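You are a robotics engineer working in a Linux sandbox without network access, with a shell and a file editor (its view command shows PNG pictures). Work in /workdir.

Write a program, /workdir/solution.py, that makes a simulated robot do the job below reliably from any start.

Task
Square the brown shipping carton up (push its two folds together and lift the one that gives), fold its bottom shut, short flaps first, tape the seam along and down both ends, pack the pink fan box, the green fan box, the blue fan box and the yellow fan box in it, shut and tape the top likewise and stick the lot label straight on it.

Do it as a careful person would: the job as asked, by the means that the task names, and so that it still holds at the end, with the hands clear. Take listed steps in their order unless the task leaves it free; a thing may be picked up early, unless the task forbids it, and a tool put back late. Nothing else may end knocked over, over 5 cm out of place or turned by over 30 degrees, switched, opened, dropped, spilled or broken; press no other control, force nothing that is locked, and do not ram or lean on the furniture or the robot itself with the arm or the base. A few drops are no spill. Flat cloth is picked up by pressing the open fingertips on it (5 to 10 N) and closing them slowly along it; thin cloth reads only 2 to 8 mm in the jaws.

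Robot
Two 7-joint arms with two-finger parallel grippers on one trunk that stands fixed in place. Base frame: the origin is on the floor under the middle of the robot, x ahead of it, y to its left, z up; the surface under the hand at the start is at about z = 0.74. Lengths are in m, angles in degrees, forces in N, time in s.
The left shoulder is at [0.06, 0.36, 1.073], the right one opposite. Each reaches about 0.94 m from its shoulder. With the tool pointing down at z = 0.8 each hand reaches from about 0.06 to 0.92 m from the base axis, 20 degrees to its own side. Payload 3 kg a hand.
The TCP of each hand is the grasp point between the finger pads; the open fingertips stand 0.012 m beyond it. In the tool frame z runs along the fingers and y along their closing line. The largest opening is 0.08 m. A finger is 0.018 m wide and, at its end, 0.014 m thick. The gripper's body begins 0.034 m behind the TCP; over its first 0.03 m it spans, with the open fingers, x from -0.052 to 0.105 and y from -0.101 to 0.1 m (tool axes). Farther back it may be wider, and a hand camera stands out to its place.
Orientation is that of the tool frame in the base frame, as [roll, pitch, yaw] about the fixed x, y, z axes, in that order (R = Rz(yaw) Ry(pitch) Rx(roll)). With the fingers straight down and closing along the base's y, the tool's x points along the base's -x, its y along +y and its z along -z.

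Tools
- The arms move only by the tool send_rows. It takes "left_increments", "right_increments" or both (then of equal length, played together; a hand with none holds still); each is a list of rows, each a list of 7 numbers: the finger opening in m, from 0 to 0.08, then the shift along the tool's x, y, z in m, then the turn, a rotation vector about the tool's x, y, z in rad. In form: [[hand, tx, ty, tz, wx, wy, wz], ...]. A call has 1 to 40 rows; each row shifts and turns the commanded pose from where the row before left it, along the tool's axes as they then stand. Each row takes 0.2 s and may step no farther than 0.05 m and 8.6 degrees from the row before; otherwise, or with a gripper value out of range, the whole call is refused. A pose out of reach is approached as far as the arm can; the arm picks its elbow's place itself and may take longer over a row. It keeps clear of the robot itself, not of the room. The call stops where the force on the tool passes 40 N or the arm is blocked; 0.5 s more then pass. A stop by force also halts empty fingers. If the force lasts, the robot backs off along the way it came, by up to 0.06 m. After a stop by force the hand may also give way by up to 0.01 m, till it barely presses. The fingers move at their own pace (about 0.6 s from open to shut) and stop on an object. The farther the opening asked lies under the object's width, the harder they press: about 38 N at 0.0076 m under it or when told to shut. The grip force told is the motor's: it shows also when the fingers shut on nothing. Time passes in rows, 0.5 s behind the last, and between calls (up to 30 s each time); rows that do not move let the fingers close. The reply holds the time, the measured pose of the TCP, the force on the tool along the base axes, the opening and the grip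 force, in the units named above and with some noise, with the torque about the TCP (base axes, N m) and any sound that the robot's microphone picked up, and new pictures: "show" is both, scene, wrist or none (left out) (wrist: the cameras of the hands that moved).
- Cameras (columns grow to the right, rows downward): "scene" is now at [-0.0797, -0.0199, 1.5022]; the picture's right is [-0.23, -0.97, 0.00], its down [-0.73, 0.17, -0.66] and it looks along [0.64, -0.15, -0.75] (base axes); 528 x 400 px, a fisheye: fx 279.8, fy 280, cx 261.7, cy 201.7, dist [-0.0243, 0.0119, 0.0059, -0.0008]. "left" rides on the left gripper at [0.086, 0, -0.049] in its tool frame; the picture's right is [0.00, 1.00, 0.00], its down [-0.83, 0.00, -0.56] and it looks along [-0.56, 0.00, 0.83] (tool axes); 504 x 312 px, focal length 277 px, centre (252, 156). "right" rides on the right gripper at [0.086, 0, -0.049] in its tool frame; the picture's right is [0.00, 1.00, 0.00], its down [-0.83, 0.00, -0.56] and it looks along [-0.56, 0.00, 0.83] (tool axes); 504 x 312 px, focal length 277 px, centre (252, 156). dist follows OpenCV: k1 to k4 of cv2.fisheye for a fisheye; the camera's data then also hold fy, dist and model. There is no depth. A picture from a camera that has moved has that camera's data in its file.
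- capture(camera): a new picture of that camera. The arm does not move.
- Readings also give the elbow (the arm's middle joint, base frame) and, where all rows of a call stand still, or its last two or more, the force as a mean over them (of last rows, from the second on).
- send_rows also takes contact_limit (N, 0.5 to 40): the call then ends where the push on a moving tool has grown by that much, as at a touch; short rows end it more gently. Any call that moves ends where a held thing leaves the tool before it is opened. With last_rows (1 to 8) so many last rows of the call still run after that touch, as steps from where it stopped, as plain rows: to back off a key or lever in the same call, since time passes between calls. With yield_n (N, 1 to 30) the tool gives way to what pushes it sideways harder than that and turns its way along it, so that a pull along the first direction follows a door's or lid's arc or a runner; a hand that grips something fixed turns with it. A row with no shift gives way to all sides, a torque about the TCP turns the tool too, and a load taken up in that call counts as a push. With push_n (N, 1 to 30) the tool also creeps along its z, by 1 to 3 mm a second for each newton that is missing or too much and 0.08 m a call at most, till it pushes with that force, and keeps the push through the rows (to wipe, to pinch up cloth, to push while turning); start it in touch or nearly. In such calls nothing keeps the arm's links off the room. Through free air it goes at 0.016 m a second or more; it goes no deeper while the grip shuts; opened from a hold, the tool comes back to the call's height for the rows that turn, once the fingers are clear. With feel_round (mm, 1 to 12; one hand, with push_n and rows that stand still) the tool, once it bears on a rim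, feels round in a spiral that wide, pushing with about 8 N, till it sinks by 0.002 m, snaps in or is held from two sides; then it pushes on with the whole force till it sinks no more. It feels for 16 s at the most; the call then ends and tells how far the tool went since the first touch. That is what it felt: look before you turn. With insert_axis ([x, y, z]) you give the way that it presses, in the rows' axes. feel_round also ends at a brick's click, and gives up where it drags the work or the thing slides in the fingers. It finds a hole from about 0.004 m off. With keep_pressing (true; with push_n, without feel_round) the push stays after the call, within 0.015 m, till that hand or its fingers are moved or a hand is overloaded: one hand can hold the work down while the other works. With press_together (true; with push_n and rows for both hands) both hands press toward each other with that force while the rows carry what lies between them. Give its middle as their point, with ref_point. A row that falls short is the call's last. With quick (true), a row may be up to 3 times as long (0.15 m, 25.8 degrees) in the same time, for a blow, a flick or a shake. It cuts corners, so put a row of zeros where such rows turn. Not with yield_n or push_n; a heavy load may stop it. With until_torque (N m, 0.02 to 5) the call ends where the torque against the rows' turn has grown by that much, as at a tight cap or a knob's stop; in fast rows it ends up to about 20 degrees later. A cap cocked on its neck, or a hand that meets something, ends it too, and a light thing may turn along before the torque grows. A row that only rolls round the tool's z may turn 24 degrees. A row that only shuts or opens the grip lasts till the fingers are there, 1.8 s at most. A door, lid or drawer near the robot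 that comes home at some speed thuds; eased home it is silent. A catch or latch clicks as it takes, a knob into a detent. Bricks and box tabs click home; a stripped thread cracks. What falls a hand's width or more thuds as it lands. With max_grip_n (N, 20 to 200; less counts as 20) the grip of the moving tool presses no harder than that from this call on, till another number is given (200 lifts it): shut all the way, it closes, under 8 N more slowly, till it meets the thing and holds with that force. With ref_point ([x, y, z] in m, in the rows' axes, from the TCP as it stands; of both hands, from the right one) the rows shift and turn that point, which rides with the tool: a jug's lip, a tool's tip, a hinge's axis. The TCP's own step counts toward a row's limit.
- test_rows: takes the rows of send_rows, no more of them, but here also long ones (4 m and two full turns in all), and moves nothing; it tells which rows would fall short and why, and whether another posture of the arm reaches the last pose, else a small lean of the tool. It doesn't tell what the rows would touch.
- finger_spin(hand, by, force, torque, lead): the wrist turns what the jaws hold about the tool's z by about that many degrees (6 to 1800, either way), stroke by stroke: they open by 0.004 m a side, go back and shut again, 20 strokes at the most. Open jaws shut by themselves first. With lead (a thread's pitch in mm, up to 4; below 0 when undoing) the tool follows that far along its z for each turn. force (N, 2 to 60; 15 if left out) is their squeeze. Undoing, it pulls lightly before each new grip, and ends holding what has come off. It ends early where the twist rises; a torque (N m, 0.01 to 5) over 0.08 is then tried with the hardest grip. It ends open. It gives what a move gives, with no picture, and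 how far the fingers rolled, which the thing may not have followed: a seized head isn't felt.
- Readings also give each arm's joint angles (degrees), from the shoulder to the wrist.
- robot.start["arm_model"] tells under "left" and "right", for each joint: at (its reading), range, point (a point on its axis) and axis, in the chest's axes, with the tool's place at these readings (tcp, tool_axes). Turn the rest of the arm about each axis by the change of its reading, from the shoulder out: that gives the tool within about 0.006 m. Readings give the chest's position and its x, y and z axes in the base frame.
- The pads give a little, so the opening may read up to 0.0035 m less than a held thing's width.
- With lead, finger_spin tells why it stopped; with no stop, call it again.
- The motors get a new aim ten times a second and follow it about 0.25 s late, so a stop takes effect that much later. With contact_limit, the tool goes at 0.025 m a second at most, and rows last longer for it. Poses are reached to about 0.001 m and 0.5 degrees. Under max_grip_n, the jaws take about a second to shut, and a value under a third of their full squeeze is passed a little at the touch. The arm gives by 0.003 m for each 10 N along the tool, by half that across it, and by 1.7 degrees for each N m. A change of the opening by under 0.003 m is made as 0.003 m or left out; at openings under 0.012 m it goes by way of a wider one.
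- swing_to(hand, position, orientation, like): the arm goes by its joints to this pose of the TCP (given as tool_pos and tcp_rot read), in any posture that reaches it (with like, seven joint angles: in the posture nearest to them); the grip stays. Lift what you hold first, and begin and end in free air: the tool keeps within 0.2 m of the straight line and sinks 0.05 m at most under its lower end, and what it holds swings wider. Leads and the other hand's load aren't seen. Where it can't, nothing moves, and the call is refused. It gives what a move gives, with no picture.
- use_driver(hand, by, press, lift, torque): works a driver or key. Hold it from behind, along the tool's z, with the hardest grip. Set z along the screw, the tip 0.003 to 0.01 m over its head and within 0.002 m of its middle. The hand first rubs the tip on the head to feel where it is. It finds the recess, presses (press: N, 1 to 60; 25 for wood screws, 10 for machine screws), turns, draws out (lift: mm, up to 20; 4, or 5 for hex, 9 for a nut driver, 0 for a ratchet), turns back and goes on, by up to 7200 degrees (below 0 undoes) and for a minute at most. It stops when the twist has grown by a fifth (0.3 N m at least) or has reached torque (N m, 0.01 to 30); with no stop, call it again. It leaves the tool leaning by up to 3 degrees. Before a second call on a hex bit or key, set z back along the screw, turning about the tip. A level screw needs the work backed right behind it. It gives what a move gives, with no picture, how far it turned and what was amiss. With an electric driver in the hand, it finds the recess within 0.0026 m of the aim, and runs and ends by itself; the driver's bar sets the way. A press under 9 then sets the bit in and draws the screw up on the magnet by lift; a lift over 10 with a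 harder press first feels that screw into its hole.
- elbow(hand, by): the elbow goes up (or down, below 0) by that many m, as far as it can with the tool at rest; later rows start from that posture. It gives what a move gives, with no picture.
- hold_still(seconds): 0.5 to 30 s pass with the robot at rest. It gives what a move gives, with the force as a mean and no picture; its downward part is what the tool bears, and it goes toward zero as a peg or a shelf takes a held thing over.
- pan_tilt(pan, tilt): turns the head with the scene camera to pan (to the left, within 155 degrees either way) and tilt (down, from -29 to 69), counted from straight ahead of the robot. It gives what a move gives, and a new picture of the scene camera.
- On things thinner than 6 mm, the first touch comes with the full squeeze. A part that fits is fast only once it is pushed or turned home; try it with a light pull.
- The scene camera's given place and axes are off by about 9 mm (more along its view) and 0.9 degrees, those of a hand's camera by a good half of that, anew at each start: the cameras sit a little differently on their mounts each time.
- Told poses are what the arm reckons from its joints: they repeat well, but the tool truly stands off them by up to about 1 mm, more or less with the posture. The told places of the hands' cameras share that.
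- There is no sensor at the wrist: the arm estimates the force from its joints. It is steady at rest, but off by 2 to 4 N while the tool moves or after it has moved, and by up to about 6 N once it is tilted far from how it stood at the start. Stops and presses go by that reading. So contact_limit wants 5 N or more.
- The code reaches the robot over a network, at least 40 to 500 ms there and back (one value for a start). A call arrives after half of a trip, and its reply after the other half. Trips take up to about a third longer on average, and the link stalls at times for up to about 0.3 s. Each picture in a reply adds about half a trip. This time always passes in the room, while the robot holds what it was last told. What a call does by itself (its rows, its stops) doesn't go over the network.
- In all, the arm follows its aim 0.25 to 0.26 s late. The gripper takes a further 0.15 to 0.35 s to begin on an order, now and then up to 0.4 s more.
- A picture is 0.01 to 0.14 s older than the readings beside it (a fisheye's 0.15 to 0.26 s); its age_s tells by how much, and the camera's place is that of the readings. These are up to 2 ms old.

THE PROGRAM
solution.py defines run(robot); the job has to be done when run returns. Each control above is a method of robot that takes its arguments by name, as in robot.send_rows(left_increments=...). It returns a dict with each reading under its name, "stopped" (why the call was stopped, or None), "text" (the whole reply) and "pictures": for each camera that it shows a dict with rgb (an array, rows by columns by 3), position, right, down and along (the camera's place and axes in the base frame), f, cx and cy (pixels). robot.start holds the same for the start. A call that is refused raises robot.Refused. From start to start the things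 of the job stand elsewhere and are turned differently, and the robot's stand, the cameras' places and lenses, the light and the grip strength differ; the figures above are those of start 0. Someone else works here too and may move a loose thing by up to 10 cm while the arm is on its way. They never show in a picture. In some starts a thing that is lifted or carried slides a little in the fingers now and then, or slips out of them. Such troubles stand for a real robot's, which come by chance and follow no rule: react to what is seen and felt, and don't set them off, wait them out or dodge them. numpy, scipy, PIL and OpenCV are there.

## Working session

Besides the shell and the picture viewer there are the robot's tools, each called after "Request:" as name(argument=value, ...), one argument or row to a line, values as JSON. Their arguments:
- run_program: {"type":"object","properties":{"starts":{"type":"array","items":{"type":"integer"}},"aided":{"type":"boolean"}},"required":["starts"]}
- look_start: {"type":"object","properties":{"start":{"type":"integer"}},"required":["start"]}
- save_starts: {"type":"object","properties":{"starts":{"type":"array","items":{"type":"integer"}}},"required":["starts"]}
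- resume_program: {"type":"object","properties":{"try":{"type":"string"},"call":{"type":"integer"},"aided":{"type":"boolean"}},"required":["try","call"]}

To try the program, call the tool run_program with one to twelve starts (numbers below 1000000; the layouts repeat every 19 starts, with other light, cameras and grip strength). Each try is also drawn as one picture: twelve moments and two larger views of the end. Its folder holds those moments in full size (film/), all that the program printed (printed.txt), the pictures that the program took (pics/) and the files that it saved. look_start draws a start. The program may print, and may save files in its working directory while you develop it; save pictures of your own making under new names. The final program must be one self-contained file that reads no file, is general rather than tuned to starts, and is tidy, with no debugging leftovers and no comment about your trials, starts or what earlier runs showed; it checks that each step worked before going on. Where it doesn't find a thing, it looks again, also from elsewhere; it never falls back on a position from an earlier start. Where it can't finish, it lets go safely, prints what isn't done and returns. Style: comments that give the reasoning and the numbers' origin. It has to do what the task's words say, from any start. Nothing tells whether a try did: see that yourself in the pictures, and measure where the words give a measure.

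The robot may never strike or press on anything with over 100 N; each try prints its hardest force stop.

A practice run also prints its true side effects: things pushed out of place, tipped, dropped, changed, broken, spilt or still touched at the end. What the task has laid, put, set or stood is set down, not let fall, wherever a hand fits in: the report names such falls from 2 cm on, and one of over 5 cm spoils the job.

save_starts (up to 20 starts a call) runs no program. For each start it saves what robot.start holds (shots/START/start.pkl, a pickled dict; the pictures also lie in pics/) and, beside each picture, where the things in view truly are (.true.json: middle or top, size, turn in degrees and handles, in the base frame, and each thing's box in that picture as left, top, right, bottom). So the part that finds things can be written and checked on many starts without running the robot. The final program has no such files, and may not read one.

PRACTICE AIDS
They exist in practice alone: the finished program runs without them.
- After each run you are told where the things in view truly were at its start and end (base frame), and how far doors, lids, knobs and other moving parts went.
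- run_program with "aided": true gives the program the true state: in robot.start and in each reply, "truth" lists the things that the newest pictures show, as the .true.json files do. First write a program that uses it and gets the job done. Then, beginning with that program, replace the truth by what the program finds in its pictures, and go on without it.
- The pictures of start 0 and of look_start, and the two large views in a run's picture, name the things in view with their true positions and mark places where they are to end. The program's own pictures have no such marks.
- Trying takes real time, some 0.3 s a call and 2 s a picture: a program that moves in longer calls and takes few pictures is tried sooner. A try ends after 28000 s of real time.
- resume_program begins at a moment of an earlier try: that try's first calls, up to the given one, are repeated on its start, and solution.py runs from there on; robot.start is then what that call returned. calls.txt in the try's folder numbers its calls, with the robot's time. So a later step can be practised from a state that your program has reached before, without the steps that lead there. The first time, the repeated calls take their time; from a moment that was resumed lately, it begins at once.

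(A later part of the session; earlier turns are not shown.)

```bash
cd /workdir && cat src/c_rig.py; sed -n 60,197p src/a_base.py
```

```text
# ---------------------------------------------------------------- moving the robot

class Pose(NamedTuple):
    """A hand's place, orientation and opening; an opening of None stays as it is."""
    position: np.ndarray
    R: np.ndarray
    opening: float = None

    def moved(self, shift):
        return self._replace(position=self.position + shift)

    def raised(self, z):
        return self.moved(Z * (z - self.position[2]))

    def opened(self, opening):
        return self._replace(opening=opening)


def tip_at(point, R, opening, x=0.0, y=0.0):
    """The pose that puts a point (x, y) of the plane of the fingertips at `point`."""
    return Pose(point - R @ [x, y, 0.012], R, opening)


def increment(start, goal):
    """The row that leads from one pose to another."""
    spin = Rotation.from_matrix(start.R.T @ goal.R).as_rotvec()
    opening = start.opening if goal.opening is None else goal.opening
    return [float(value) for value in (opening, *((goal.position - start.position) @ start.R), *spin)]


def between(start, goal, share):
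    opening, *row = increment(start, goal)
    shift, spin = np.reshape(row, (2, 3)) * share
    return Pose(start.position + start.R @ shift, start.R @ cv2.Rodrigues(spin)[0], opening)


# Among the things a hand sinks by no more than this a row: with the stop's delay, a blow then stays under 85 N.
SINK = 0.011


class Touched(Trouble):
    """The arm, or a hand with a contact limit, has met something."""


class Dropped(Trouble):
    """What a hand held has left it."""


class FellShort(Trouble):
    """An arm has come to the end of its reach or of a joint."""


class Refused(Trouble):
    """The robot has not taken a call."""


class Rig:
    """The robot's calls, in terms of poses in the base frame."""

    def __init__(self, robot):
        self.robot, self.readings = robot, dict(robot.start)
        self.aim = {hand: self.pose(hand) for hand in HANDS}
        self.cameras = {name: Camera(name) for name in ("scene", *HANDS)}

    def call(self, control, **arguments):
        try:
            reply = getattr(self.robot, control)(**arguments)
        except self.robot.Refused as refusal:
            raise Refused(f"the robot refused a call ({refusal})") from None
        self.readings.update(reply, heard=reply.get("heard") or "")
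        return reply

    def pose(self, hand):
        R = Rotation.from_euler("xyz", self.readings[hand + "_tcp_rot"], degrees=True).as_matrix()
        return Pose(np.array(self.readings[hand + "_tool_pos"]), R, min(0.08, max(0.0, self.opening(hand))))

    def opening(self, hand):
        return self.readings[hand + "_opening"]

    def joints(self, hand):
        return np.array(self.readings[hand + "_joint angles"])

    def force(self, hand):
        return np.array(self.readings[hand + "_contact_force"])

    def wait(self, seconds):
        self.call("hold_still", seconds=seconds)

    def move(self, left=None, right=None, step=0.04, turn=7.5, loose=False, **options):
        """Straight moves through poses, both hands' in step, by at most `step` m and `turn` degrees a row.

        Any stop is trouble, except with `loose` that something has left the jaws.
        """
        paths = {hand: [path] if isinstance(path, Pose) else list(path)
                 for hand, path in zip(HANDS, (left, right)) if path is not None}
        poses = {hand: [self.aim[hand]] for hand in paths}
        for i in range(max(map(len, paths.values()))):
            legs = {hand: (poses[hand][-1], path[min(i, len(path) - 1)]) for hand, path in paths.items()}
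            sizes = [np.linalg.norm(np.reshape(increment(*leg)[1:], (2, 3)), axis=1) for leg in legs.values()]
            sinking = [start.position[2] - goal.position[2] for start, goal in legs.values() if goal.position[2] < 1.05]
            count = max(1, math.ceil(max(*np.max(sizes, 0) / [step, math.radians(turn)], max(sinking, default=0) / SINK) - 1e-6))
            for hand, leg in legs.items():
                poses[hand] += [between(*leg, (k + 1) / count) for k in range(count)]
        while len(poses[hand]) > 1:
            rows = {hand + "_increments": [increment(*pair) for pair in zip(way, way[1:41])] for hand, way in poses.items()}
            reply = self.call("send_rows", **rows, **options)
            stop = reply["stopped"] or next((key for key in reply if "out of reach" in key), None)
            row = re.search(r"row (\d+)", stop or "")
            poses = {hand: way[min(int(row[1]) if row else 40, len(way) - 1):] for hand, way in poses.items()}
            for hand, way in poses.items():
                self.aim[hand] = self.pose(hand).opened(way[0].opening) if stop else way[0]
            if stop and loose and "left the tool" in stop:
                return self.move(**poses, step=step, turn=turn, loose=loose, **options)
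            if stop:
                kinds = {"as much as was asked": Touched, "blocked": Touched, "left the tool": Dropped, "out of reach": FellShort}
                raise next((kinds[words] for words in kinds if words in stop), Trouble)(f"a move ended early ({stop})")

    def grip(self, hand, opening, force=200):
        """Opens or shuts the fingers, with at most this force, and gives the opening they come to."""
        self.move(**{hand: [self.aim[hand].opened(opening)] * 6}, max_grip_n=force, loose=True)
        return self.opening(hand)

    def swing(self, hand, pose, like):
        """Goes through free air to a pose, in the posture most like some joint angles, and tells if it got there.

        Where the way to that posture is barred the robot takes any other one, so the elbow's place is checked.
        """
        def go(position, R, joints):
            angles = Rotation.from_matrix(R).as_euler("xyz", degrees=True)
            try:
                reply = self.call("swing_to", hand=hand, position=position.tolist(), orientation=angles.tolist(), like=joints.tolist())
            except Refused:
                return False
            self.aim[hand] = self.pose(hand).opened(self.aim[hand].opening)
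            if reply["stopped"]:
                raise Trouble(f"the {hand} arm was stopped: {reply['stopped']}")
            return np.linalg.norm(reply[hand + "_elbow"] - arm_spheres(hand, joints)[ELBOW, :3]) < 0.12

        like = min((joints for joints, _ in postures(hand, pose.position, pose.R)), key=partial(unlike, like), default=like)
        if go(pose.position, pose.R, like):
            return True
        # A wide change of the wrist strays too far from the straight line: stop half way, fingers down.
        ends = np.array([self.pose(hand).position, pose.position])
        middle = np.append(ends.mean(0)[:2], ends[:, 2].max() + 0.03)
        stops = [(down(yaw), joints) for yaw in range(0, 360, 15) for joints, _ in postures(hand, middle, down(yaw))[:1]]
        stops.sort(key=lambda stop: unlike(stop[1], (like + self.joints(hand)) / 2))
        return any(go(middle, *stop) and go(pose.position, pose.R, like) for stop in stops[:3])

    def picture(self, name):
        data = self.call("capture", camera=name)["pictures"][name]
        robot = [arm_spheres(hand, self.joints(hand)) for hand in HANDS] + [hand_spheres(*self.pose(hand)) for hand in HANDS]
        return Picture(self.cameras[name], data, np.concatenate(robot))
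    """Tool orientation with the fingers along z and the camera on the side of x."""
    x = unit(x - z * (x @ z))
    return np.column_stack([x, np.cross(z, x), z])


def leaning(direction, lean):
    """Straight down, but leaning by an angle towards a level direction."""
    return direction * sind(lean) - Z * cosd(lean)


def down(yaw, lean=0):
    """Fingers down, leaning towards a heading; the hand's camera looks ahead along that heading."""
    return frame(leaning(heading(yaw), lean), -heading(yaw))


def axes(spot, height=0.0):
    """A spot's point at a height, and its directions e and f."""
    return np.array([spot[0], spot[1], height]), heading(spot[2]), heading(spot[2] - 90)


def place(points, spot):
    """Points of a thing's own frame (x along its heading) in the base frame."""
    return np.asarray(points) @ rot(Z, spot[2]).T + [spot[0], spot[1], 0]


def shifted(spot, along, left=0.0, turn=0.0):
    """A spot moved along its heading and to its left, and turned."""
    return np.array([*place([along, left, 0], spot)[:2], spot[2] + turn])


def grid(spot, along, across, height):
    """Points at all pairs of distances along a spot's heading and to its left."""
    u, v = np.meshgrid(along, across, indexing="ij")
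    return place(np.stack([u, v, np.full(u.shape, height)], -1), spot)


def cuboid(low, high):
    """The six faces of a box between two corners, as quads."""
    corners = np.array(list(itertools.product(*zip(low, high))))
    return corners[[[0, 1, 3, 2], [4, 5, 7, 6], [0, 1, 5, 4], [2, 3, 7, 6], [0, 2, 6, 4], [1, 3, 7, 5]]]


def drum(x, y, radius, low, high):
    """An upright cylinder, as quads."""
    rim = [(x + radius * cosd(a), y + radius * sind(a)) for a in range(0, 361, 15)]
    sides = [[(*p, low), (*q, low), (*q, high), (*p, high)] for p, q in zip(rim, rim[1:])]
    caps = [[(x, y, z)] + [(*p, z) for p in rim[i:i + 3]] for i in range(0, 24, 2) for z in (low, high)]
    return np.array(sides + caps)


# ---------------------------------------------------------------- the arms' kinematics
# Link lengths as read from robot.start["arm_model"]. The left arm's readings mirror the right arm's.

SHOULDER = {hand: np.array([0.06, 0.36 * SIDE[hand], 1.073]) for hand in HANDS}
UPPER_ARM, ELBOW_OFFSET, FOREARM, WRIST_OFFSET, TOOL_LENGTH = 0.316, 0.0825, 0.384, 0.088, 0.207
# The elbow's lower limit is raised to 40: the arm is straight at about 27 and has no reserve left there.
LIMITS = np.array([[-164, 164], [-99, 99], [-164, 164], [40, 174], [-164, 164], [-33, 179], [-209, 119]])
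ELBOW = 8  # its place among an arm's spheres


def arm_spheres(hand, joints):
    """Spheres (x, y, z, radius) that fill an arm down to its hand."""
    R, frames = np.eye(3), []
    for i, angle in enumerate(joints):
        R = R @ (rot(Y, angle) if i % 2 else rot(Z, -SIDE[hand] * angle))
        frames.append(R)
    shoulder = SHOULDER[hand]
    elbow = shoulder + frames[2] @ [ELBOW_OFFSET, 0, UPPER_ARM]
    wrist = elbow + frames[3] @ [-ELBOW_OFFSET, 0, FOREARM]
    tcp = wrist + frames[5] @ [-WRIST_OFFSET, 0, TOOL_LENGTH]
    spheres = [(shoulder - Z * d, 0.083) for d in (0, 0.08, 0.16, 0.24, 0.32)]
    spheres += [(shoulder + frames[2][:, 2] * d, 0.073) for d in (0.08, 0.16, 0.24)] + [(elbow, 0.088)]
    spheres += [(wrist - frames[3][:, 2] * d, 0.068) for d in (0.36, 0.29, 0.22, 0.15, 0.08, 0)]
    spheres += [(wrist + frames[4] @ [0, 0.07, -d], 0.048) for d in (0, 0.07, 0.14)]
    spheres += [(tcp - R[:, 2] * d, 0.05) for d in (0.26, 0.21, 0.16, 0.11)]
    return np.array([(*centre, radius) for centre, radius in spheres])


def hand_spheres(position, R, opening):
    """Spheres (x, y, z, radius) that fill a hand: its body, the block and the camera on it, and the fingers."""
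    spheres = [(x, y, z, 0.018) for x in (-0.014, 0.014) for y in np.linspace(-0.084, 0.084, 7) for z in (-0.052, -0.082)]
    spheres += [(-0.034, y, -0.062, 0.019) for y in (-0.015, 0.015)] + [(0.048, 0, -0.066, 0.018), (0.084, 0, -0.052, 0.026)]
    spheres += [(0, side * (opening / 2 + radius), z, radius) for side in (1, -1)
                for z, radius in ((0.004, 0.008), (-0.008, 0.009), (-0.023, 0.012))]
    spheres = np.array(spheres)
    return np.column_stack([position + spheres[:, :3] @ R.T, spheres[:, 3]])


def postures(hand, position, R):
    """All joint angles that give a tool pose, the best first, each with its least distance from a limit.

    The last joint is swept through its range; the other six then follow in closed form.
    """
    def dot(a, b):
        return (a * b).sum(-1, keepdims=True)

    sign = -SIDE[hand]
    l1, l2 = math.hypot(UPPER_ARM, ELBOW_OFFSET), math.hypot(FOREARM, ELBOW_OFFSET)
    bend1, bend2 = math.atan2(ELBOW_OFFSET, UPPER_ARM), math.atan2(ELBOW_OFFSET, FOREARM)
    j7 = np.radians(np.tile(np.arange(-207, 119, 3.0), 2))[:, None]
    branch = np.repeat([1, -1], len(j7) // 2)[:, None]
    x6 = np.cos(j7) * R[:, 0] - sign * np.sin(j7) * R[:, 1]
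    y6 = np.cross(R[:, 2], x6)
    reach = position - TOOL_LENGTH * R[:, 2] + WRIST_OFFSET * x6 - SHOULDER[hand]
    length = np.sqrt(dot(reach, reach))
    reach = reach / length
    with np.errstate(invalid="ignore", divide="ignore"):
        j4 = np.pi - np.arccos((l1 ** 2 + l2 ** 2 - length ** 2) / (2 * l1 * l2)) + bend1 + bend2
        slope = np.arccos((l2 ** 2 + length ** 2 - l1 ** 2) / (2 * l2 * length)) + bend2
        across = y6 - reach * dot(y6, reach)
        size = np.sqrt(dot(across, across))
        share = dot(reach, y6) / np.tan(slope) / size
        to_elbow = (share * across + branch * np.sqrt(1 - share ** 2) * np.cross(reach, across)) / size
    z4, y4 = np.cos(slope) * reach - np.sin(slope) * to_elbow, np.cross(to_elbow, reach)
    x4 = np.cross(y4, z4)
    z3 = np.cos(j4) * z4 - np.sin(j4) * x4
    j1, j2 = np.arctan2(z3[:, 1:2], z3[:, :1]), np.arccos(np.clip(z3[:, 2:], -1, 1))
    j3 = np.arctan2(y4[:, 2:], -np.cross(y4, z3)[:, 2:])
    j5, j6 = np.arctan2(-dot(y6, x4), dot(y6, y4)), np.arctan2(-dot(z4, x6), dot(z4, R[:, 2]))
    back = np.pi * (abs(j3) > np.pi / 2)
    q = np.degrees(np.hstack([sign * wrap(j1 + back, 2 * np.pi), np.cos(back) * j2, sign * wrap(j3 + back, 2 * np.pi),
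                              j4, sign * j5, j6, j7]))
    margin = np.minimum(q - LIMITS[:, 0], LIMITS[:, 1] - q).min(1)
    swivel = np.degrees(np.arcsin(np.minimum(abs(y4[:, 2]), 1)))
    good = np.flatnonzero((margin > 0) & (to_elbow[:, 2] > 0) & (swivel < 55))
    # An upright elbow keeps the arms apart and off the work; nearness to a limit weighs three times as much.
    order = good[np.argsort(swivel[good] + 3 * np.maximum(0, 30 - margin[good]))]
    return list(zip(q[order], margin[order]))


def unlike(joints, other):
    """How much two postures differ. The first and third joints count together: with the upper arm upright they are one."""
    change = joints - other
    return abs(change[0] + change[2]) + abs(change[4:]).sum()


def posture(hand, position, R):
    return next(iter(postures(hand, position, R)), (None, -1))
```

```bash
cd /workdir && cat src/f_plan.py
```

```text
# ---------------------------------------------------------------- planning where to work
# A `block` (spot, low corner, high corner) is something to keep clear of. A trial gives a score: 1 or more is at ease,
# 0 or less is impossible.

ROOM, MARGIN = 0.012, 8  # distance from things and from a joint's limit that count as at ease


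def feeder_blocks(label):
    return [(label, (-0.028, -0.062, TABLE), (0.087, 0.062, LABEL_Z)), (label, (*-LABEL_HALF, 0.808), (*LABEL_HALF, LABEL_Z))]


def leaflet_blocks(leaflet):
    return [(leaflet, (0.026 * i, -0.21, TABLE), (0.2, 0.21, TABLE + 0.053 * (i + 1))) for i in range(5)]


def gun_blocks(gun):
    return [(gun, (-0.153, -0.028, TABLE), (0, -0.004, 0.785)), (gun, (-0.02, -0.045, TABLE), (0.092, 0.066, 0.798)),
            (gun, (0.06, -0.064, TABLE), (0.156, 0.02, 0.798))]


def box_block(box):
    return box, (*-BOX_HALF[:2], TABLE), (*BOX_HALF[:2], TABLE + 2 * BOX_HALF[2])


def carton_block(spot, stance, top=None):
    if stance is None:
        return spot, (-FLAT_HALF_LENGTH, -FLAT_HALF_WIDTH, TABLE), (FLAT_HALF_LENGTH, FLAT_HALF_WIDTH, TABLE + 0.013)
    half_width = HALF_WALL + FLAP if stance.on_wall else HALF_WIDTH
    top = top or stance.height + (HALF_WIDTH if stance.on_wall else HALF_WALL + FLAP)
    return spot, (-HALF_LENGTH, -half_width, TABLE), (HALF_LENGTH, half_width, top)


def gap(spheres, blocks):
    least = 1.0
    for spot, low, high in blocks:
        local = (spheres[:, :3] - [spot[0], spot[1], 0]) @ rot(Z, spot[2])
        beyond = np.maximum(low - local, local - high)
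        least = min(least, (np.linalg.norm(np.maximum(beyond, 0), axis=1) + np.minimum(beyond.max(1), 0) - spheres[:, 3]).min())
    return least


def rims(quads):
    """Points along the edges of quads, as spheres without size."""
    points = quads[:, :, None] + (np.roll(quads, -1, 1) - quads)[:, :, None] * np.arange(8)[:, None] / 8
    return np.pad(points.reshape(-1, 3), ((0, 0), (0, 1)))


def filled(use):
    """The spheres that a use of space fills, and the ease of reaching it. A use is (hand, pose) or spheres."""
    if isinstance(use, np.ndarray):
        return use, 1
    hand, pose = use
    joints, margin = posture(hand, pose.position, pose.R)
    spheres = hand_spheres(pose.position, pose.R, 0.08 if pose.opening is None else pose.opening)
    return spheres if joints is None else np.concatenate([spheres, arm_spheres(hand, joints)]), margin / MARGIN


def trials(uses, blocks, room=ROOM):
    for use in uses:
        spheres, ease = filled(use)
        yield min(ease, gap(spheres, blocks) / room)


class NoRoom(Trouble):
    """No candidate passes its trials."""


def best_of(candidates, tried, what, least=0.0):
    """The first candidate that is at ease in all its trials, or else the one whose worst trial is best."""
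    best, best_score = None, least
    for candidate in candidates:
        score = 1
        for trial in tried(candidate):
            score = min(score, trial)
            if score <= best_score:
                break
        else:
            best, best_score = candidate, score
            if score == 1:
                break
    if best is None:
        raise NoRoom(f"there is no room for {what}")
    return best


def depth_on(table, point):
    """How far a point lies inside the table's front and left edges."""
    ahead, left, _ = (np.append(point[:2], 0) - axes(table)[0]) @ rot(Z, table[2])
    return min(ahead, -left)


def turn_uses(turn, start, goal, tilt):
    first, last = turn_grips(turn, start, goal)
    for hand, side in SIDE.items():
        for half in (0.118, 0.145):
            yield hand, at_end(side, last, goal[2], 0, half, tilt)
            yield hand, at_end(side, first, start[2], -90, half)
        yield hand, at_end(side, np.append(last[:2], CLEAR_Z), goal[2], 0, 0.19)
        yield hand, at_end(side, np.append(first[:2], CLEAR_Z), start[2], -90, 0.19)
    for stance, spot in ((turn.before, start), (turn.after, goal)):
        yield rims(made_up(stance, spot).quads())


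def work_uses(work):
    """The outermost poses of all that is done at the work spot, but for the label."""
    for side in (-1, 1):
        yield "left", inside(work, 0.783, side * 0.027, roll=side * 13, opening=0.066)
        yield "left", inside(work, 0.88, side * 0.014, roll=side * 13, opening=0.066)
    yield "left", inside(work, 1.0, 0)
    for turn, following in zip(TURNS[::-1], TURNS[-2::-1]):
        yield from turn_uses(turn, landing(following, work), landing(turn, work), turn.tilt)
    for hand, side in SIDE.items():
        yield hand, at_corner(side, work, 0.024, -0.008, 0.023, -43, 0.02)
        yield hand, at_corner(side, work, 0.024, 0.004, 0.045, -7, 0.064, True)
        yield hand, at_corner(side, work, -0.015, 0.05, 0.023, -25)
        yield hand, on_short_flap(side, work, -0.02, 0.17)
        for stance in LEVELS:
            yield hand, on_long_flap(side, work, stance, 0, off=0.02).moved(Z * 0.1)
            yield hand, on_long_flap(side, work, stance, 84, 0.047)
    for stance in LEVELS:
        for pose in (holding(work, stance, -0.075, 90), holding(work, stance, 0.06, 90), standing_by(work, stance)):
            yield "left", pose
        for pose in gun_approach(work, stance, NOMINAL_HOLD) + gun_turning(work, stance, NOMINAL_HOLD):
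            yield "right", pose
        yield "right", rolling(work, stance, NOMINAL_HOLD, -0.114, ON_SEAM, -55)
        yield from showing(work, stance).items()
        for turn in (0, 180):
            for pose in up_the_end(shifted(work, 0, 0, turn), stance, NOMINAL_HOLD, 30)[1::4]:
                yield "right", pose


def nose_use(work):
    """The gun's nose and roll where the top strips begin."""
    middle, e, _ = axes(work, LEVELS[UPRIGHT][2] - CLIMB[0][0])
    return np.array([(*(middle + side * e * out + Z * up), radius) for side in (1, -1)
                     for out, up, radius in ((0.17, 0.02, 0.04), (0.22, 0.1, 0.056))])


def flat_rims(spot):
    return rims(place(FLAT_CARTON[[5, 17]], spot))


def squaring_uses(spot, work):
    yield flat_rims(spot)
    for (hand, side), key in itertools.product(SIDE.items(), ((RAISED, 0.002), (0, -0.008))):
        yield hand, raising(side, spot, *key)
    yield "right", leaning_over(spot, 135)
    tube = shifted(spot, lower_wall(RAISED))
    yield from turn_uses(TURNS[0], tube, work, TURNS[0].tilt)
    yield rims(made_up(TUBE, shifted(tube, 0.075), skew=-45).quads())


def spots_near(spot, table, depths, lefts, headings, per_degree):
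    """Spots at some depths on the table, the nearest to a wished one first."""
    spots = [np.array([table[0] + depth - (y - table[1]) * math.tan(math.radians(table[2])), y, angle])
             for depth in depths for y in lefts for angle in headings]
    return sorted(spots, key=lambda other: np.linalg.norm((other - spot) * [1, 1, per_degree]))


def plan_work(table, label, blocks):
    """Where the carton is folded, packed and taped. Turned a little to the right, both arms reach round it best."""
    def tried(work):
        yield (depth_on(table, work) - 0.089) / 0.02
        yield gap(nose_use(work), feeder_blocks(label)) / ROOM
        yield from trials(work_uses(work), blocks)

    spots = spots_near((0.52, -0.2, 70), table, np.arange(0.11, 0.22, 0.02), np.arange(-0.26, -0.03, 0.02), range(65, 91, 5), 0.005)
    return best_of(spots, tried, "the work")


def drag_uses(start, goal, top, offset=(0, 0)):
    return [use for share in (0, 1, 0.5) for use in dragging(start, goal, share, top, offset).items()]


def plan_press(start, goal, table, blocks):
    """The offset nearest to the flat carton's middle at which both hands reach it all the way."""
    def tried(offset):
        uses = drag_uses(start, goal, TABLE, offset)
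        for _, pose in uses[:2]:
            yield ([FLAT_HALF_LENGTH, FLAT_HALF_WIDTH] - abs((pose.position - axes(start)[0]) @ rot(Z, start[2]))[:2]).min() / 0.035
        yield min(depth_on(table, pose.position) for _, pose in uses) / 0.03
        yield from trials(uses, blocks)

    offsets = itertools.product(np.arange(-5, 6) * 0.025, np.arange(-4, 5) * 0.025)
    return best_of(sorted(offsets, key=np.linalg.norm), tried, "the hands on the flat carton")


def plan_drag(start, goal, table, blocks):
    """The spots through which the flat carton is dragged: straight, or by way of one where it has room to turn."""
    leeway = min(ROOM, gap(flat_rims(start), blocks) - 0.002)

    def tried(way):
        for a, b in zip(way, way[1:]):
            for share in np.linspace(0.1, 1, 10):
                yield (gap(flat_rims(a + (b - a) * share), blocks) - leeway) / 0.002 + 1
                yield min(depth_on(table, pose.position) for pose in dragging(a, b, share, TABLE).values()) / 0.03

    turning = [shifted((*start[:2], 0), x, y, start[2]) for x in np.arange(-0.16, 0.1, 0.02) for y in np.arange(-0.1, 0.11, 0.02)]
    turning.sort(key=lambda via: np.linalg.norm((via - start)[:2]) + np.linalg.norm((via - goal)[:2]))
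    return best_of([[start, goal]] + [[start, via, goal] for via in turning], tried, "dragging the carton")


def plan_squaring(flat, work, table, blocks):
    """The spot nearest to the flat carton at which it can be squared up and then taken between the hands."""
    def tried(spot):
        yield (depth_on(table, spot) - 0.08) / 0.02
        yield from trials(squaring_uses(spot, work), blocks)

    spots = spots_near(flat, table, np.arange(0.1, 0.26, 0.02), np.arange(-0.36, 0, 0.02), range(65, 101, 5), 0.002)
    return best_of([flat, *spots] if 65 <= flat[2] <= 100 else spots, tried, "squaring the carton")


def plan_labelling(carton, label, table, blocks):
    """The spot nearest to the shut carton at which it leaves the hand room to come at the label."""
    def tried(spot):
        yield (depth_on(table, spot) - 0.085) / 0.02
        yield gap(rims(made_up(UPRIGHT, spot, (90,) * 4).quads()), blocks) / ROOM
        if spot is not carton:
            yield from trials(drag_uses(carton, spot, LEVELS[UPRIGHT][2]), blocks)
        yield from trials([("left", peeling(label, pulled, 0.04)) for pulled in (-0.035, 0)], [carton_block(spot, UPRIGHT, 0.845)], 0.04)
        yield from trials([("left", laying(spot, 0.042, 0.18)), ("left", laying(spot, 0.032, 0.035)),
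                           ("left", laying(spot, 0.09, 0.04)), ("right", dabbing(spot, -0.052, 0))], blocks)

    spots = spots_near(carton, table, np.arange(0.105, 0.24, 0.02), np.arange(-0.44, 0.2, 0.02), [carton[2]], 0)
    return best_of([carton, *spots], tried, "labelling the carton")


def grip_trials(box, grip, blocks):
    pose = on_box(box, grip)
    yield from trials([("left", pose), ("left", pose.raised(0.92))], blocks + [box_block(box)], 0.008)
    yield gap(rims(place(FAN_BOX, box) + Z * 0.05), blocks) / 0.002  # it may lie under the label


def plan_grip(box, grips, blocks):
    return best_of(grips, lambda grip: grip_trials(box, grip, blocks), "the fingers at a fan box", least=0.45)


def plan_slide(box, table, blocks):
    """For a box that the fingers cannot get round: a fingertip's pose on it, and a shift that brings it into the open."""
    leeway = min(0.004, gap(rims(place(FAN_BOX, box)), blocks) - 0.002)

    def tried(shift):
        for share in (1, 0.25, 0.5, 0.75):
            yield (gap(rims(place(FAN_BOX, box + shift * share)), blocks) - leeway) / 0.002 + 1
        yield min(depth_on(table, corner) for corner in place(FAN_BOX[4], box + shift)) / 0.02
        yield max(min(grip_trials(box + shift, grip, blocks)) for grip in OTHER_GRIPS[:8])

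    shift = best_of([heading(a) * way for way in (0.03, 0.05, 0.07, 0.1) for a in range(0, 360, 20)], tried, "sliding a fan box")
    poses = [tip_at(np.append(box[:2], 0.775), down(yaw, lean), 0.0) for lean in (0, 15) for yaw in range(0, 360, 30)]
    return best_of(poses, lambda pose: trials([("left", pose), ("left", pose.moved(shift))], blocks, 0.008), "a finger on a fan box"), shift


def plan_box_place(box, grip, taken, table, blocks):
    """A place for a box that is clear of the spheres `taken` and where it can be picked up for packing."""
    def tried(spot):
        yield min(depth_on(table, corner) for corner in place(FAN_BOX[4], spot)) / 0.02
        yield gap(taken, [box_block(spot)]) / 0.03
        yield gap(rims(place(FAN_BOX, spot)), blocks) / 0.045
        yield from grip_trials(spot, grip, blocks)
        yield from grip_trials(spot, PACKING_GRIPS[grip[0] // 180], blocks)

    spots = [np.array([x, y, angle + grip[0]]) for x in np.arange(0.36, 0.82, 0.03) for y in np.arange(-0.1, 0.5, 0.03)
             for angle in (0, 90, -90, 180)]
    spots.sort(key=lambda spot: np.linalg.norm((spot - box)[:2]) + 0.0005 * abs(wrap(spot[2] - box[2])))
    return best_of(spots, tried, "a box")
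```

```bash
cd /workdir && cat src/b_vision.py; sed -n 1,58p src/a_base.py
```

```text
# ---------------------------------------------------------------- pictures
# Hue, its tolerance and the least saturation of each colour, after the grey table has been made neutral.

COLOURS = {"card": (28, 10, 0.25), "gun": (15, 23, 0.62), "pink": (-18, 12, 0.2), "green": (139, 25, 0.18),
           "blue": (-152, 20, 0.22), "yellow": (49, 9, 0.33)}


def brightness_and_chroma(rgb):
    r, g, b = np.moveaxis(rgb, -1, 0)
    return (r + g + b) / 3, (r - (g + b) / 2) + 0.866j * (g - b)


class Camera:
    """What is learned about a camera: its colour cast and how it really sits on its mount."""

    def __init__(self, name):
        self.cast = None
        self.error = np.zeros(6)  # shift (m) and rotation vector (rad), in the camera's own axes
        self.spread = np.repeat([0.009, 0.016] if name == "scene" else [0.005, 0.009], 3)


class Picture:
    def __init__(self, camera, data, spheres=()):
        self.camera, self.data = camera, data
        self.told_axes = Rotation.from_matrix(np.column_stack([data["right"], data["down"], data["along"]]))
        rgb = cv2.GaussianBlur(data["rgb"].astype(np.float32), (0, 0), 0.7)
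        bright, chroma = brightness_and_chroma(rgb)
        grey = (abs(chroma) < 0.2 * bright) & (bright > 40) & (bright < 230)
        if camera.cast is None:
            camera.cast = np.median(rgb[grey] / bright[grey][:, None], 0)
        self.bright, self.chroma = brightness_and_chroma(rgb / camera.cast)
        self.clear = np.ones(bright.shape, np.uint8)
        self.hide(spheres)
        # Light and dark are judged against the table within the arms' reach.
        ahead = grid((0, 0, 0), np.arange(0.5, 0.76, 0.01), np.arange(-0.6, 0.26, 0.01), TABLE)
        levels = self.sample(bright, ahead)[self.sample(grey * self.clear, ahead) > 0.99]
        self.grey_level = float(np.median(levels if len(levels) > 100 else bright))

    def pose(self):
        error = self.camera.error
        return (self.data["position"] + self.told_axes.apply(error[:3]),
                (self.told_axes * Rotation.from_rotvec(error[3:])).as_matrix())

    def project(self, points):
        position, R = self.pose()
        x, y, z = np.moveaxis((points - position) @ R, -1, 0)
        d = self.data
        if d.get("model") == "fisheye":
            radius = np.maximum(np.hypot(x, y), 1e-9)
            angle = np.arctan2(radius, z)
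            scale = angle * np.polyval([*d["dist"][::-1], 1], angle ** 2) / radius
        else:
            scale = 1 / np.maximum(z, 0.005)
        return np.stack([d["cx"] + d["f"] * x * scale, d["cy"] + d.get("fy", d["f"]) * y * scale], -1)

    def hide(self, spheres):
        """Marks what the robot's spheres cover, with a seam of a quarter of their radius."""
        position, R = self.pose()
        circle = np.array([heading(a) for a in range(0, 360, 30)])
        for *centre, radius in spheres:
            sight = centre - position
            if np.linalg.norm(sight) > 2 * radius and unit(sight) @ R[:, 2] > 0.3:
                rim = centre + (1.25 * radius + 0.003) * circle @ frame(unit(sight), Z + 0.3 * X).T
                cv2.fillConvexPoly(self.clear, np.int32(self.project(rim)), 0)

    def mask(self, colour):
        if colour in COLOURS:
            hue, tolerance, saturation = COLOURS[colour]
            turned = self.chroma * np.exp(-1j * math.radians(hue))
            return (abs(np.angle(turned, deg=True)) < tolerance) & (turned.real > saturation * self.bright + 2)
        low, high = {"dark": (0, 0.55), "table": (0.6, 1.4), "white": (1.5, 99)}[colour]
        level = self.bright / self.grey_level
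        return (level > low) & (level < high) & (abs(self.chroma) < 0.2 * self.bright + 12 * (colour == "dark"))

    def signal(self, colour):
        """How much of a colour a pixel holds. It is linear in the pixel, so a blurred edge lies at half height."""
        if colour == "white":
            return self.bright
        hue, tolerance, _ = COLOURS[colour]
        turned = self.chroma * np.exp(-1j * math.radians(hue))
        off_hue = np.maximum(abs(turned.imag) - sind(tolerance) * turned.real, 0)
        return np.maximum(turned.real - 4 * off_hue, 0)

    def silhouette(self, quads):
        rims = quads[:, :, None] + (np.roll(quads, -1, 1) - quads)[:, :, None] * np.arange(3)[:, None] / 3
        image = np.zeros(self.clear.shape, np.uint8)
        for rim in np.int32(np.round(self.project(rims.reshape(len(quads), -1, 3)) * 8)):
            cv2.fillPoly(image, [rim], 1, shift=3)
        return image

    def sample(self, image, points):
        return pixels(image, self.project(points))


def pixels(image, uv):
    flat = np.float32(uv).reshape(-1, uv.shape[-2], 2)
    return cv2.remap(np.float32(image), flat, None, cv2.INTER_LINEAR).reshape(uv.shape[:-1])


# ---------------------------------------------------------------- fitting shapes to pictures

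class Thing:
    """A shape of known size: `shape(values)` gives its quads. The first three values are mostly its spot."""

    def __init__(self, colour, shape, values=(0, 0, 0), spread=(0.05, 0.05, 20)):
        self.colour, self.shape = colour, shape
        self.values, self.spread = np.array(values, float), np.array(spread, float)
        self.match, self.evidence = 0.0, 0

    @property
    def spot(self):
        return self.values[:3].copy()

    def quads(self):
        return self.shape(self.values)


def outline(thing, picture, reach):
    """Looks for the thing's edge across its modelled outline, up to `reach` (m) to either side.

    Gives the number of outline points in view, and for those where an edge was found: their place in the model
    (corner, next corner, share of the way), the outward direction and the edge's pixel.
    """
    corners = thing.quads()
    first = np.arange(corners.size // 3)
    second = np.roll(first.reshape(-1, 4), -1, 1).ravel()
    silhouette, corners = picture.silhouette(corners), corners.reshape(-1, 3)
    _, once = np.unique(np.round(corners[first] + corners[second], 5), axis=0, return_index=True)
    counts = np.ceil(np.linalg.norm(corners[first] - corners[second], axis=1)[once] / 0.008).astype(int)
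    first, second = np.repeat(first[once], counts), np.repeat(second[once], counts)
    share = np.concatenate([(np.arange(n) + 0.5) / n for n in counts if n])[:, None]
    points = corners[first] * (1 - share) + corners[second] * share
    uv = picture.project(points)
    along = picture.project(points + 0.01 * (corners[second] - corners[first])) - uv
    normal = along[:, ::-1] * [1, -1] / (np.linalg.norm(along, axis=1, keepdims=True) + 1e-9)
    sides = pixels(silhouette, uv[:, None] + normal[:, None] * [[-1.8], [1.8]])
    normal *= np.sign(sides[:, :1] - sides[:, 1:])
    in_view = pixels(picture.clear, uv[:, None] + normal[:, None] * [[-4], [4]]).min(1) > 0.99
    keep = np.flatnonzero((abs(sides[:, 0] - sides[:, 1]) > 0.9) & in_view)
    if not len(keep):
        return 0, None
    span = max(2.0, reach * picture.data["f"] / np.linalg.norm(points[keep].mean(0) - picture.data["position"]))
    steps = np.arange(-math.ceil(span) - 3, math.ceil(span) + 3.1, 0.5)
    line = uv[keep, None] + normal[keep, None] * steps[:, None]
    profile = pixels(picture.signal(thing.colour), line)
    inside, outside = profile[:, :-12], profile[:, 12:]
    is_edge = ((pixels(picture.mask(thing.colour), line)[:, 2:-10] > 0.5) & (pixels(picture.clear, line)[:, 12:] > 0.99)
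               & (outside < (0.75 if thing.colour == "white" else 0.4) * inside))
    strength = (profile[:, 4:-8] - profile[:, 8:-4]) * is_edge * (1 - 0.5 * (steps[6:-6] / steps[-1]) ** 2)
    best = strength.argmax(1)
    found = (strength.max(1) > 3) & (best > 0) & (best < strength.shape[1] - 1)
    # The edge is the centroid of the fall within 2.5 pixels of its steepest place.
    window = best[:, None] + np.arange(1, 12)
    fall = np.maximum(-np.diff(np.take_along_axis(profile, window, 1)), 0) ** 2 + 1e-9
    offset = ((steps[window[:, :-1]] + 0.25) * fall).sum(1) / fall.sum(1)
    seen, keep = len(keep), keep[found]
    edge = uv[keep] + normal[keep] * offset[found, None]
    return seen, (first[keep], second[keep], share[keep], normal[keep], edge)


def fit(things, pictures, reaches=(0.02, 0.008, 0.004), cameras=()):
    """Moves the things, and the given cameras on their mounts, till the outlines lie on the pictures' edges.

    Afterwards a thing's `match` is the share of its outline in view that lies on an edge.
    """
    parts = [thing.values for thing in things] + [camera.error for camera in cameras]
    spread = np.concatenate([owner.spread for owner in (*things, *cameras)])
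    expected = np.concatenate([thing.values for thing in things] + [np.zeros(6) for _ in cameras])

    def misses(thing, views):
        corners, result = thing.quads().reshape(-1, 3), [np.zeros(0)]
        for picture, (_, edges) in zip(pictures, views):
            if edges:
                first, second, share, normal, edge = edges
                uv = picture.project(corners[first] * (1 - share) + corners[second] * share)
                result.append(((uv - edge) * normal).sum(1))
        return np.concatenate(result)

    def residuals(scaled, scale):
        values = expected + scaled * spread
        for part, new in zip(parts, np.split(values, np.cumsum([len(part) for part in parts])[:-1])):
            part[:] = new
        miss = np.concatenate([misses(thing, views) for thing, views in zip(things, outlines)])
        return np.concatenate([np.sign(miss) * np.sqrt(np.log1p((miss / scale) ** 2)) * scale, scaled])

    for reach in reaches:
        outlines = [[outline(thing, picture, reach) for picture in pictures] for thing in things]
        scale = max(0.7, 150 * reach)  # pixels beyond which an edge is taken for a stray one
        start = (np.concatenate(parts) - expected) / spread
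        residuals(least_squares(residuals, start, args=(scale,), max_nfev=12, ftol=1e-4).x, scale)
    for thing, views in zip(things, outlines):
        # An edge counts within 1.7 pixels, or within 0.0015 m from close up.
        sharpness = max(picture.data["f"] / np.linalg.norm(thing.quads().mean((0, 1)) - picture.data["position"]) for picture in pictures)
        thing.evidence = int((abs(misses(thing, views)) < max(1.7, 0.0015 * sharpness)).sum())
        thing.match = thing.evidence / max(1, sum(seen for seen, _ in views))


def search(thing, pictures, guesses, steps=(0.02, 0.02, 10), mask=None, within=1):
    """From the best of some guesses, climbs to the values whose silhouettes cover most of the thing's colour."""
    gains = [np.where(picture.mask(thing.colour) if mask is None else mask, 1, -0.6).astype(np.float32) * (picture.clear * within)
             for picture in pictures]

    def score(values):
        quads = thing.shape(values)
        return sum(cv2.sumElems(cv2.copyTo(gain, picture.silhouette(quads)))[0] for picture, gain in zip(pictures, gains))

    def completed(guess):
        return np.concatenate([guess, thing.values[len(guess):]])

    best = max((completed(guess) for guess in guesses), key=score)
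    moves = np.array([step * move for step, move in zip(steps, np.eye(len(best))) if step])
    for size in (1, 0.5, 0.25):
        for _ in range(12):
            better = max([best, *(best + moves * size), *(best - moves * size)], key=score)
            if better is best:
                break
            best = better
    thing.values[:] = best
"""Make up a flat shipping carton, pack four fan boxes in it, tape it shut and label it.

Words used throughout: a `spot` is (x, y, heading in degrees) of a thing on the table. For the carton,
e is the direction of its seam (towards the robot's left end), f points across it away from the robot.
Lengths are in m, angles in degrees, forces in N.
"""
import contextlib
import itertools
import math
import re
from functools import partial
from typing import NamedTuple

import cv2
import numpy as np
from scipy.optimize import least_squares
from scipy.spatial.transform import Rotation

X, Y, Z = np.eye(3)
TABLE = 0.74
HANDS = ("left", "right")
SIDE = {"left": 1, "right": -1}


class Trouble(Exception):
    """A step did not come out as it should."""


# ---------------------------------------------------------------- geometry

def sind(angle):
    return math.sin(math.radians(angle))


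def cosd(angle):
    return math.cos(math.radians(angle))


def wrap(angle, period=360):
    return (angle + period / 2) % period - period / 2


def unit(v):
    return v / np.linalg.norm(v)


def heading(angle):
    return np.array([cosd(angle), sind(angle), 0.0])


def bearing(v):
    return math.degrees(math.atan2(v[1], v[0]))


def rot(axis, angle):
    return cv2.Rodrigues(axis * math.radians(angle))[0]
```

```bash
cd /workdir && cat off.py dbg.py ex.py dev.py st.sh; ls runs 2>/dev/null | tail -5; ls -d *109* */109* 2>/dev/null
```

```text
from S import *
import pickle,glob,json
np.set_printoptions(precision=4, suppress=True, linewidth=200)
def start_pics(s):
    st=pickle.load(open(f'/workdir/shots/{s}/start.pkl','rb'))
    sp=np.concatenate([arm_spheres(h,st[h+'_joint angles']) for h in HANDS]+[hand_spheres(np.array(st[h+'_tool_pos']),down(0),0.08) for h in HANDS])
    return {n:Picture(Camera(n),d,sp) for n,d in st['pictures'].items()}
def run_pics(d,cams=None,sel='*'):
    cams=cams or {n:Camera(n) for n in('scene','left','right')}; out=[]
    for f in sorted(glob.glob(f'{d}/p{sel}_*.pkl')):
        k=pickle.load(open(f,'rb')); sp=np.concatenate([arm_spheres(h,k['joints'][h]) for h in HANDS]+[hand_spheres(*k['pose'][h]) for h in HANDS])
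        p=Picture(cams[k['name']],k['data'],sp); p.k=k; p.tag=f.split('/')[-1][:-4]; t=k['truth'] or []
        p.truth={x['name']:x for x in (t['things'] if isinstance(t,dict) else t)}; out.append(p)
    return out,cams
def draw(p,things,sc=2,extra=(),crop=None,edges=True):
    im=cv2.resize(p.data['rgb'][:,:,::-1],None,fx=sc,fy=sc,interpolation=cv2.INTER_CUBIC)
    cl=cv2.resize(p.clear,None,fx=sc,fy=sc,interpolation=cv2.INTER_NEAREST); im[cl==0]=im[cl==0]*0.6
    T=lambda uv:np.int32(((uv+0.5)*sc-0.5)*8)
    for t in things:
        for q in t.quads():
            r=(q[:,None]+(np.roll(q,-1,0)-q)[:,None]*np.arange(4)[:,None]/4).reshape(-1,3); cv2.polylines(im,[T(p.project(r))],True,(255,255,0),1,cv2.LINE_AA,3)
        if edges and t.colour!='dark':
            n,E=outline(t,p,0.006)
            if E:
                for uv in E[4]: cv2.circle(im,tuple(int(v) for v in T(uv)),8,(0,0,255),-1,cv2.LINE_AA,3)
    for P in extra: cv2.polylines(im,[T(p.project(P))],False,(0,255,0),1,cv2.LINE_AA,3)
    if crop: im=im[int(crop[1]*sc):int(crop[3]*sc),int(crop[0]*sc):int(crop[2]*sc)]
    cv2.putText(im,getattr(p,'tag',''),(3,14),0,0.5,(0,255,255),1)
    return im
def mont(ims,cols,out='/workdir/v/a.png'):
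    H=max(i.shape[0] for i in ims);W=max(i.shape[1] for i in ims); rows=-(-len(ims)//cols); M=np.zeros((rows*H,cols*W,3),np.uint8)
    for k,i in enumerate(ims): M[k//cols*H:k//cols*H+i.shape[0],k%cols*W:k%cols*W+i.shape[1]]=i
    cv2.imwrite(out,M)
def load(run,*nums):
    """pictures by number, with the cameras as they were known then"""
    out=[]
    for n in nums:
        f=glob.glob(f'/workdir/runs/{run}/p{n:03d}_*.pkl')[0]; k=pickle.load(open(f,'rb'))
        c=Camera(k['name']); c.cast,c.error=k['cams'][k['name']]
        sp=np.concatenate([arm_spheres(h,k['joints'][h]) for h in HANDS]+[hand_spheres(*k['pose'][h]) for h in HANDS])
        p=Picture(c,k['data'],sp); p.k=k; p.tag=f.split('/')[-1][:-4]; t=k['truth'] or []
        p.truth={x['name']:x for x in (t['things'] if isinstance(t,dict) else t)}; out.append(p)
    return out


# ---- development only
import sys, pickle, os, base64, traceback, time
np.set_printoptions(precision=4, suppress=True, linewidth=200)
_log = None
def LOG(*a):
    print(*a, file=_log, flush=True)
_n = [0]
def _wrap(cls, name):
    def deco(f):
        orig = getattr(cls, name); setattr(cls, name, lambda self, *a, **k: f(orig, self, *a, **k))
    return deco
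def _truth(rig):
    t = rig.readings.get('truth') or []
    return {x['name']: x for x in (t['things'] if isinstance(t, dict) else t)}
_T = {}; _P = [0]
@_wrap(Rig, 'picture')
def _(orig, self, name):
    p = orig(self, name); R = self.readings
    tag = f"p{_n[0]:03d}_{name}"; _n[0] += 1
    pickle.dump(dict(name=name, data=p.data, joints={h: self.joints(h) for h in HANDS}, opening={h: self.opening(h) for h in HANDS},
                     pose={h: tuple(self.pose(h)) for h in HANDS}, truth=R.get('truth'), clock=R['clock'],
                     cams={n: (c.cast, c.error.copy()) for n, c in self.cameras.items()}), open(tag + '.pkl', 'wb'))
    _P[0] = self.pose('right'); p.tag = tag; _T.update(_truth(self))
    return p
@_wrap(Rig, 'call')
def _(orig, self, control, **k):
    try: r = orig(self, control, **k)
    except Refused as e:
        LOG('  REFUSED', control, e); raise
    if control != 'capture':
        fr = [f for f in traceback.extract_stack() if f.name not in ('_', '<lambda>', '<genexpr>', 'move', 'go', 'swing', 'call', 'grip', 'wait')][-2:]
        hs = [h for h in HANDS if h + '_increments' in k or k.get('hand') == h or control == 'hold_still']
        LOG(f"  {r['clock']:.1f} {control[:5]} {fr[0].name}>{fr[1].name}:{fr[1].lineno}", *[f"{h[0].upper()} {np.round(r[h + '_tool_pos'], 3)} F{np.round(r[h + '_contact_force']).astype(int)} o{r[h + '_opening']:.3f} J{np.round(r[h + '_joint angles']).astype(int)}" for h in hs],
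            str(r.get('heard', ''))[:90], ('G%.0f' % r[hs[0] + '_finger_force']) if hs and 'max_grip_n' in k else '', 'STOP ' + r['stopped'] if r['stopped'] else '', *[f'SHORT {key} {r[key]}' for key in r if 'out of reach' in key])
        if control == 'swing_to':
            h = k['hand']; d = np.linalg.norm(r[h + '_elbow'] - arm_spheres(h, k['like'])[ELBOW, :3]); u = unlike(self.joints(h), np.array(k['like']))
            if d > 0.04 or u > 30: LOG('     ODD elbow', round(d, 2), 'unlike', round(u), 'like', np.round(k['like']).astype(int))
        if SNAP and any(w in fr[0].name + fr[1].name for w in SNAP):
            keep = dict(self.readings); c = self.robot.capture(camera='scene'); t = {x['name']: x for x in c.get('truth') or []}; self.readings = keep
            cv2.imwrite(f"s{r['clock']:06.1f}.png", c['pictures']['scene']['rgb'][:, :, ::-1]); T = t.get('brown shipping carton', {})
            LOG('     SNAP', T.get('centre'), T.get('yaw'), *[f"{''.join(w[0] for w in n[22:].split())}={x['now']:.0f}" for n, x in sorted(t.items()) if 'now' in x and n.split()[-1] == 'flap' and n.split()[3] in ('front', 'back') and x['now'] > 10 and abs(x['now'] - 90) > 0.7])
    return r
SNAP = ()
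_fit = fit
def fit(things, pictures, *a, **k):
    _fit(things, pictures, *a, **k)
    for t in things:
        name = {'card': 'brown shipping carton', 'gun': 'red tape gun', 'white': 'lot label'}.get(t.colour, t.colour + ' fan box'); T = _T.get(name, {})
        extra = ' '.join(f"{''.join(w[0] for w in n[22:].split())}={x['now']}" for n, x in sorted(_T.items()) if 'now' in x and t.colour == 'card')
        if t.colour == 'gun' and len(t.values) == 3 and t.spread[0] > 1 and T:
            P = _P[0]; c, h = (np.array(T['centre']) - P.position) @ P.R, (np.array(T['handles'][0]) - P.position) @ P.R
            a = math.degrees(math.atan2((c - h)[2], -(c - h)[0])); m = -(rot(Y, -a) @ down(0) @ c)
            extra = f'TRUEHOLD {a:.1f} {m[0]:.4f} {m[2]:.4f}'
        LOG('FIT', t.colour, [getattr(p, 'tag', '')[:6] for p in pictures][:3], t.values.round(4), f'm{t.match:.2f} n{t.evidence}', '| true', T.get('centre'), T.get('yaw'), T.get('tilt'), extra)
@_wrap(Job, 'let_go')
def _(orig, self):
    LOG('LETGO', traceback.format_exc().strip().splitlines()[-1][-200:], [f'{f.name}:{f.lineno}' for f in traceback.extract_tb(sys.exc_info()[2])][1:4]); orig(self)
def run(robot):
    global _log
    _log = open('log.txt', 'w')
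    job = Job(robot); steps = job.steps(); first = 0
    if RESUME:
        first, state, cams, aims = pickle.loads(base64.b64decode(RESUME))
        job.__dict__.update(state); job.gun_home = job.gun if job.gun_home is None else job.gun_home; job.stance = job.stance and Stance(*job.stance)
        for n, (cast, error) in cams.items(): job.rig.cameras[n].cast, job.rig.cameras[n].error = cast, error
        for h in HANDS: job.rig.aim[h] = job.rig.aim[h].opened(aims[h])
    for i, (name, step) in enumerate(steps):
        if i < first: continue
        pickle.dump((job.rig.readings['clock'], (i, {k: tuple(v) if isinstance(v, Stance) else v for k, v in job.__dict__.items() if k not in ("rig", "pictures", "put_back")}, {n: (c.cast, c.error) for n, c in job.rig.cameras.items()}, {h: job.rig.aim[h].opening for h in HANDS})), open(f'state{i}.pkl', 'wb'))
        if i >= UNTIL: break
        LOG('STEP', i, name, job.rig.readings['clock'], 'cpu', round(time.process_time()), 'carton', job.carton, 'work', job.work)
        try: job.attempt(step) if hasattr(job, 'attempt') else step()
        except Trouble as e:
            LOG('TROUBLE', e); print('TROUBLE in', i, name, ':', e)
            return
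    print('all steps done', job.rig.readings['clock'])
def TRUE_ROLLER(job, spot, tag=''):
    rig = job.rig; keep = dict(rig.readings); c = rig.robot.capture(camera='scene'); t = {x['name']: x for x in c.get('truth') or []}
    cv2.imwrite(f"s{keep['clock']:06.1f}.png", c['pictures']['scene']['rgb'][:, :, ::-1])
    if 'red tape gun' not in t: t.update({x['name']: x for x in rig.robot.capture(camera='right').get('truth') or []})
    if 'red tape gun' not in t: return LOG('   gun not seen')
    g = t['red tape gun']; m, e, f = axes(spot, LEVELS[job.stance][2]); C, H = np.array(g['centre']), np.array(g['handles'][0])
    d = C - H; a = math.degrees(math.atan2(d[2], d @ e)) - 10.66; u, v = e * cosd(a) + Z * sind(a), -e * sind(a) + Z * cosd(a)
    side = (d @ f) / 0.093; r = C + 0.1415 * u - 0.0505 * v + f * side * 0.1415 - m; T = t.get('brown shipping carton', {})
    LOG(f'     ROLLER {tag} along {r @ e:.4f} h {r[2]:.4f} across {r @ f:.4f} lean {a + 90:.1f} side {math.degrees(side):.0f}', T.get('centre'), T.get('yaw'), T.get('tilt'))
def TRUE_CARTON(job, tag=''):
    rig = job.rig; c = rig.robot.capture(camera='scene'); t = {x['name']: x for x in c.get('truth') or []}
    cv2.imwrite(f"s{rig.readings['clock']:06.1f}.png", c['pictures']['scene']['rgb'][:, :, ::-1])
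    T = t.get('brown shipping carton')
    if not T: return LOG('   not seen')
    m, e, f = axes(job.carton); d = np.array(T['centre']) - m; off = d @ f
    LOG(f"     CARTON {tag} along {d @ e:.4f} across {off - np.sign(off) * 0.0868:.4f} z {d[2]} yaw {wrap(T['yaw'] - job.carton[2], 180):.1f} tilt {T['tilt']}",
        *[f"{''.join(w[0] for w in n[22:].split())}={x['now']:.1f}" for n, x in sorted(t.items()) if 'now' in x and n.split()[-1] == 'flap' and n.split()[3] in ('front', 'back')])

def TRUE_SPOT(job):
    rig = job.rig; c = rig.robot.capture(camera='scene'); t = {x['name']: x for x in c.get('truth') or []}
    T = t['brown shipping carton']; yaw = job.carton[2] + wrap(T['yaw'] - job.carton[2], 180)
    s = np.array([*T['centre'][:2], yaw]); m, e, f = axes(s)
    sg = np.sign((np.array(T['centre'][:2]) - job.carton[:2]) @ f[:2])
    s[:2] -= f[:2] * sg * 0.0868
    return s
#!/usr/bin/env python
"""ex.py file [run_dir step]: solution.py = S + dbg + an experiment (defines exp(job))"""
import sys,subprocess
subprocess.run(['./dev.py','99',*sys.argv[2:]],cwd='/workdir')
s=open('/workdir/solution.py').read()
s=s.replace("    for i, (name, step) in enumerate(steps):\n        if i < first","    LOG('STEP 0'); return exp(job)\n    for i, (name, step) in enumerate(steps):\n        if i < first")
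open('/workdir/solution.py','w').write(s+'\n'+open(sys.argv[1]).read())
#!/usr/bin/env python
"""dev.py [until] [run_dir step]: builds solution.py with the development wrapper"""
import sys,subprocess,pickle,base64,re
subprocess.run('./mk.sh',cwd='/workdir')
a=sys.argv[1:]; until=int(a[0]) if a else 99; res=None
if len(a)>1:
    clock,st=pickle.load(open(f'/workdir/runs/{a[1]}/state{a[2]}.pkl','rb')); res=base64.b64encode(pickle.dumps(st)).decode()
    L=[l.split() for l in open(f'/workdir/runs/{a[1]}/calls.txt') if l[0].isdigit()]
    print('call',min(L,key=lambda l:abs(float(l[1])-clock)),clock)
open('/workdir/solution.py','w').write(open('/workdir/S.py').read()+open('/workdir/dbg.py').read()+f'\nRESUME={res!r}\nUNTIL={until}\nSNAP={tuple(__import__("os").environ.get("SNAP","").split())!r}\n')
#!/bin/bash
# st.sh run: one line a start, and the troubles
for r in runs/$1_*; do
  echo "== $r G$(grep -o ' G[0-9]* ' $r/log.txt | tr -d ' G' | sort -n | tail -1) steps: $(grep '^STEP' $r/log.txt | awk '{for(i=1;i<=NF;i++) if($i=="cpu"){printf "%s:%d ", $2, $(i-1)}}')"
  grep -h "LETGO\|TROUBLE\|ODD\|REFUSED\|thud\|crack\|left the tool" $r/log.txt | sed 's/ J\[[^]]*\]//g; s/<run_path>\.//; s/run_path>\.//; s/(the readings.*)//; s/send_ //; s/the commanded pose.*)//' | uniq -c | cut -c5-${2:-190}
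done
109_start50
109_start52
109_start53
109_start55
109_start56
runs/109_start38
runs/109_start39
runs/109_start41
runs/109_start42
runs/109_start49
runs/109_start50
runs/109_start52
runs/109_start53
runs/109_start55
runs/109_start56
```

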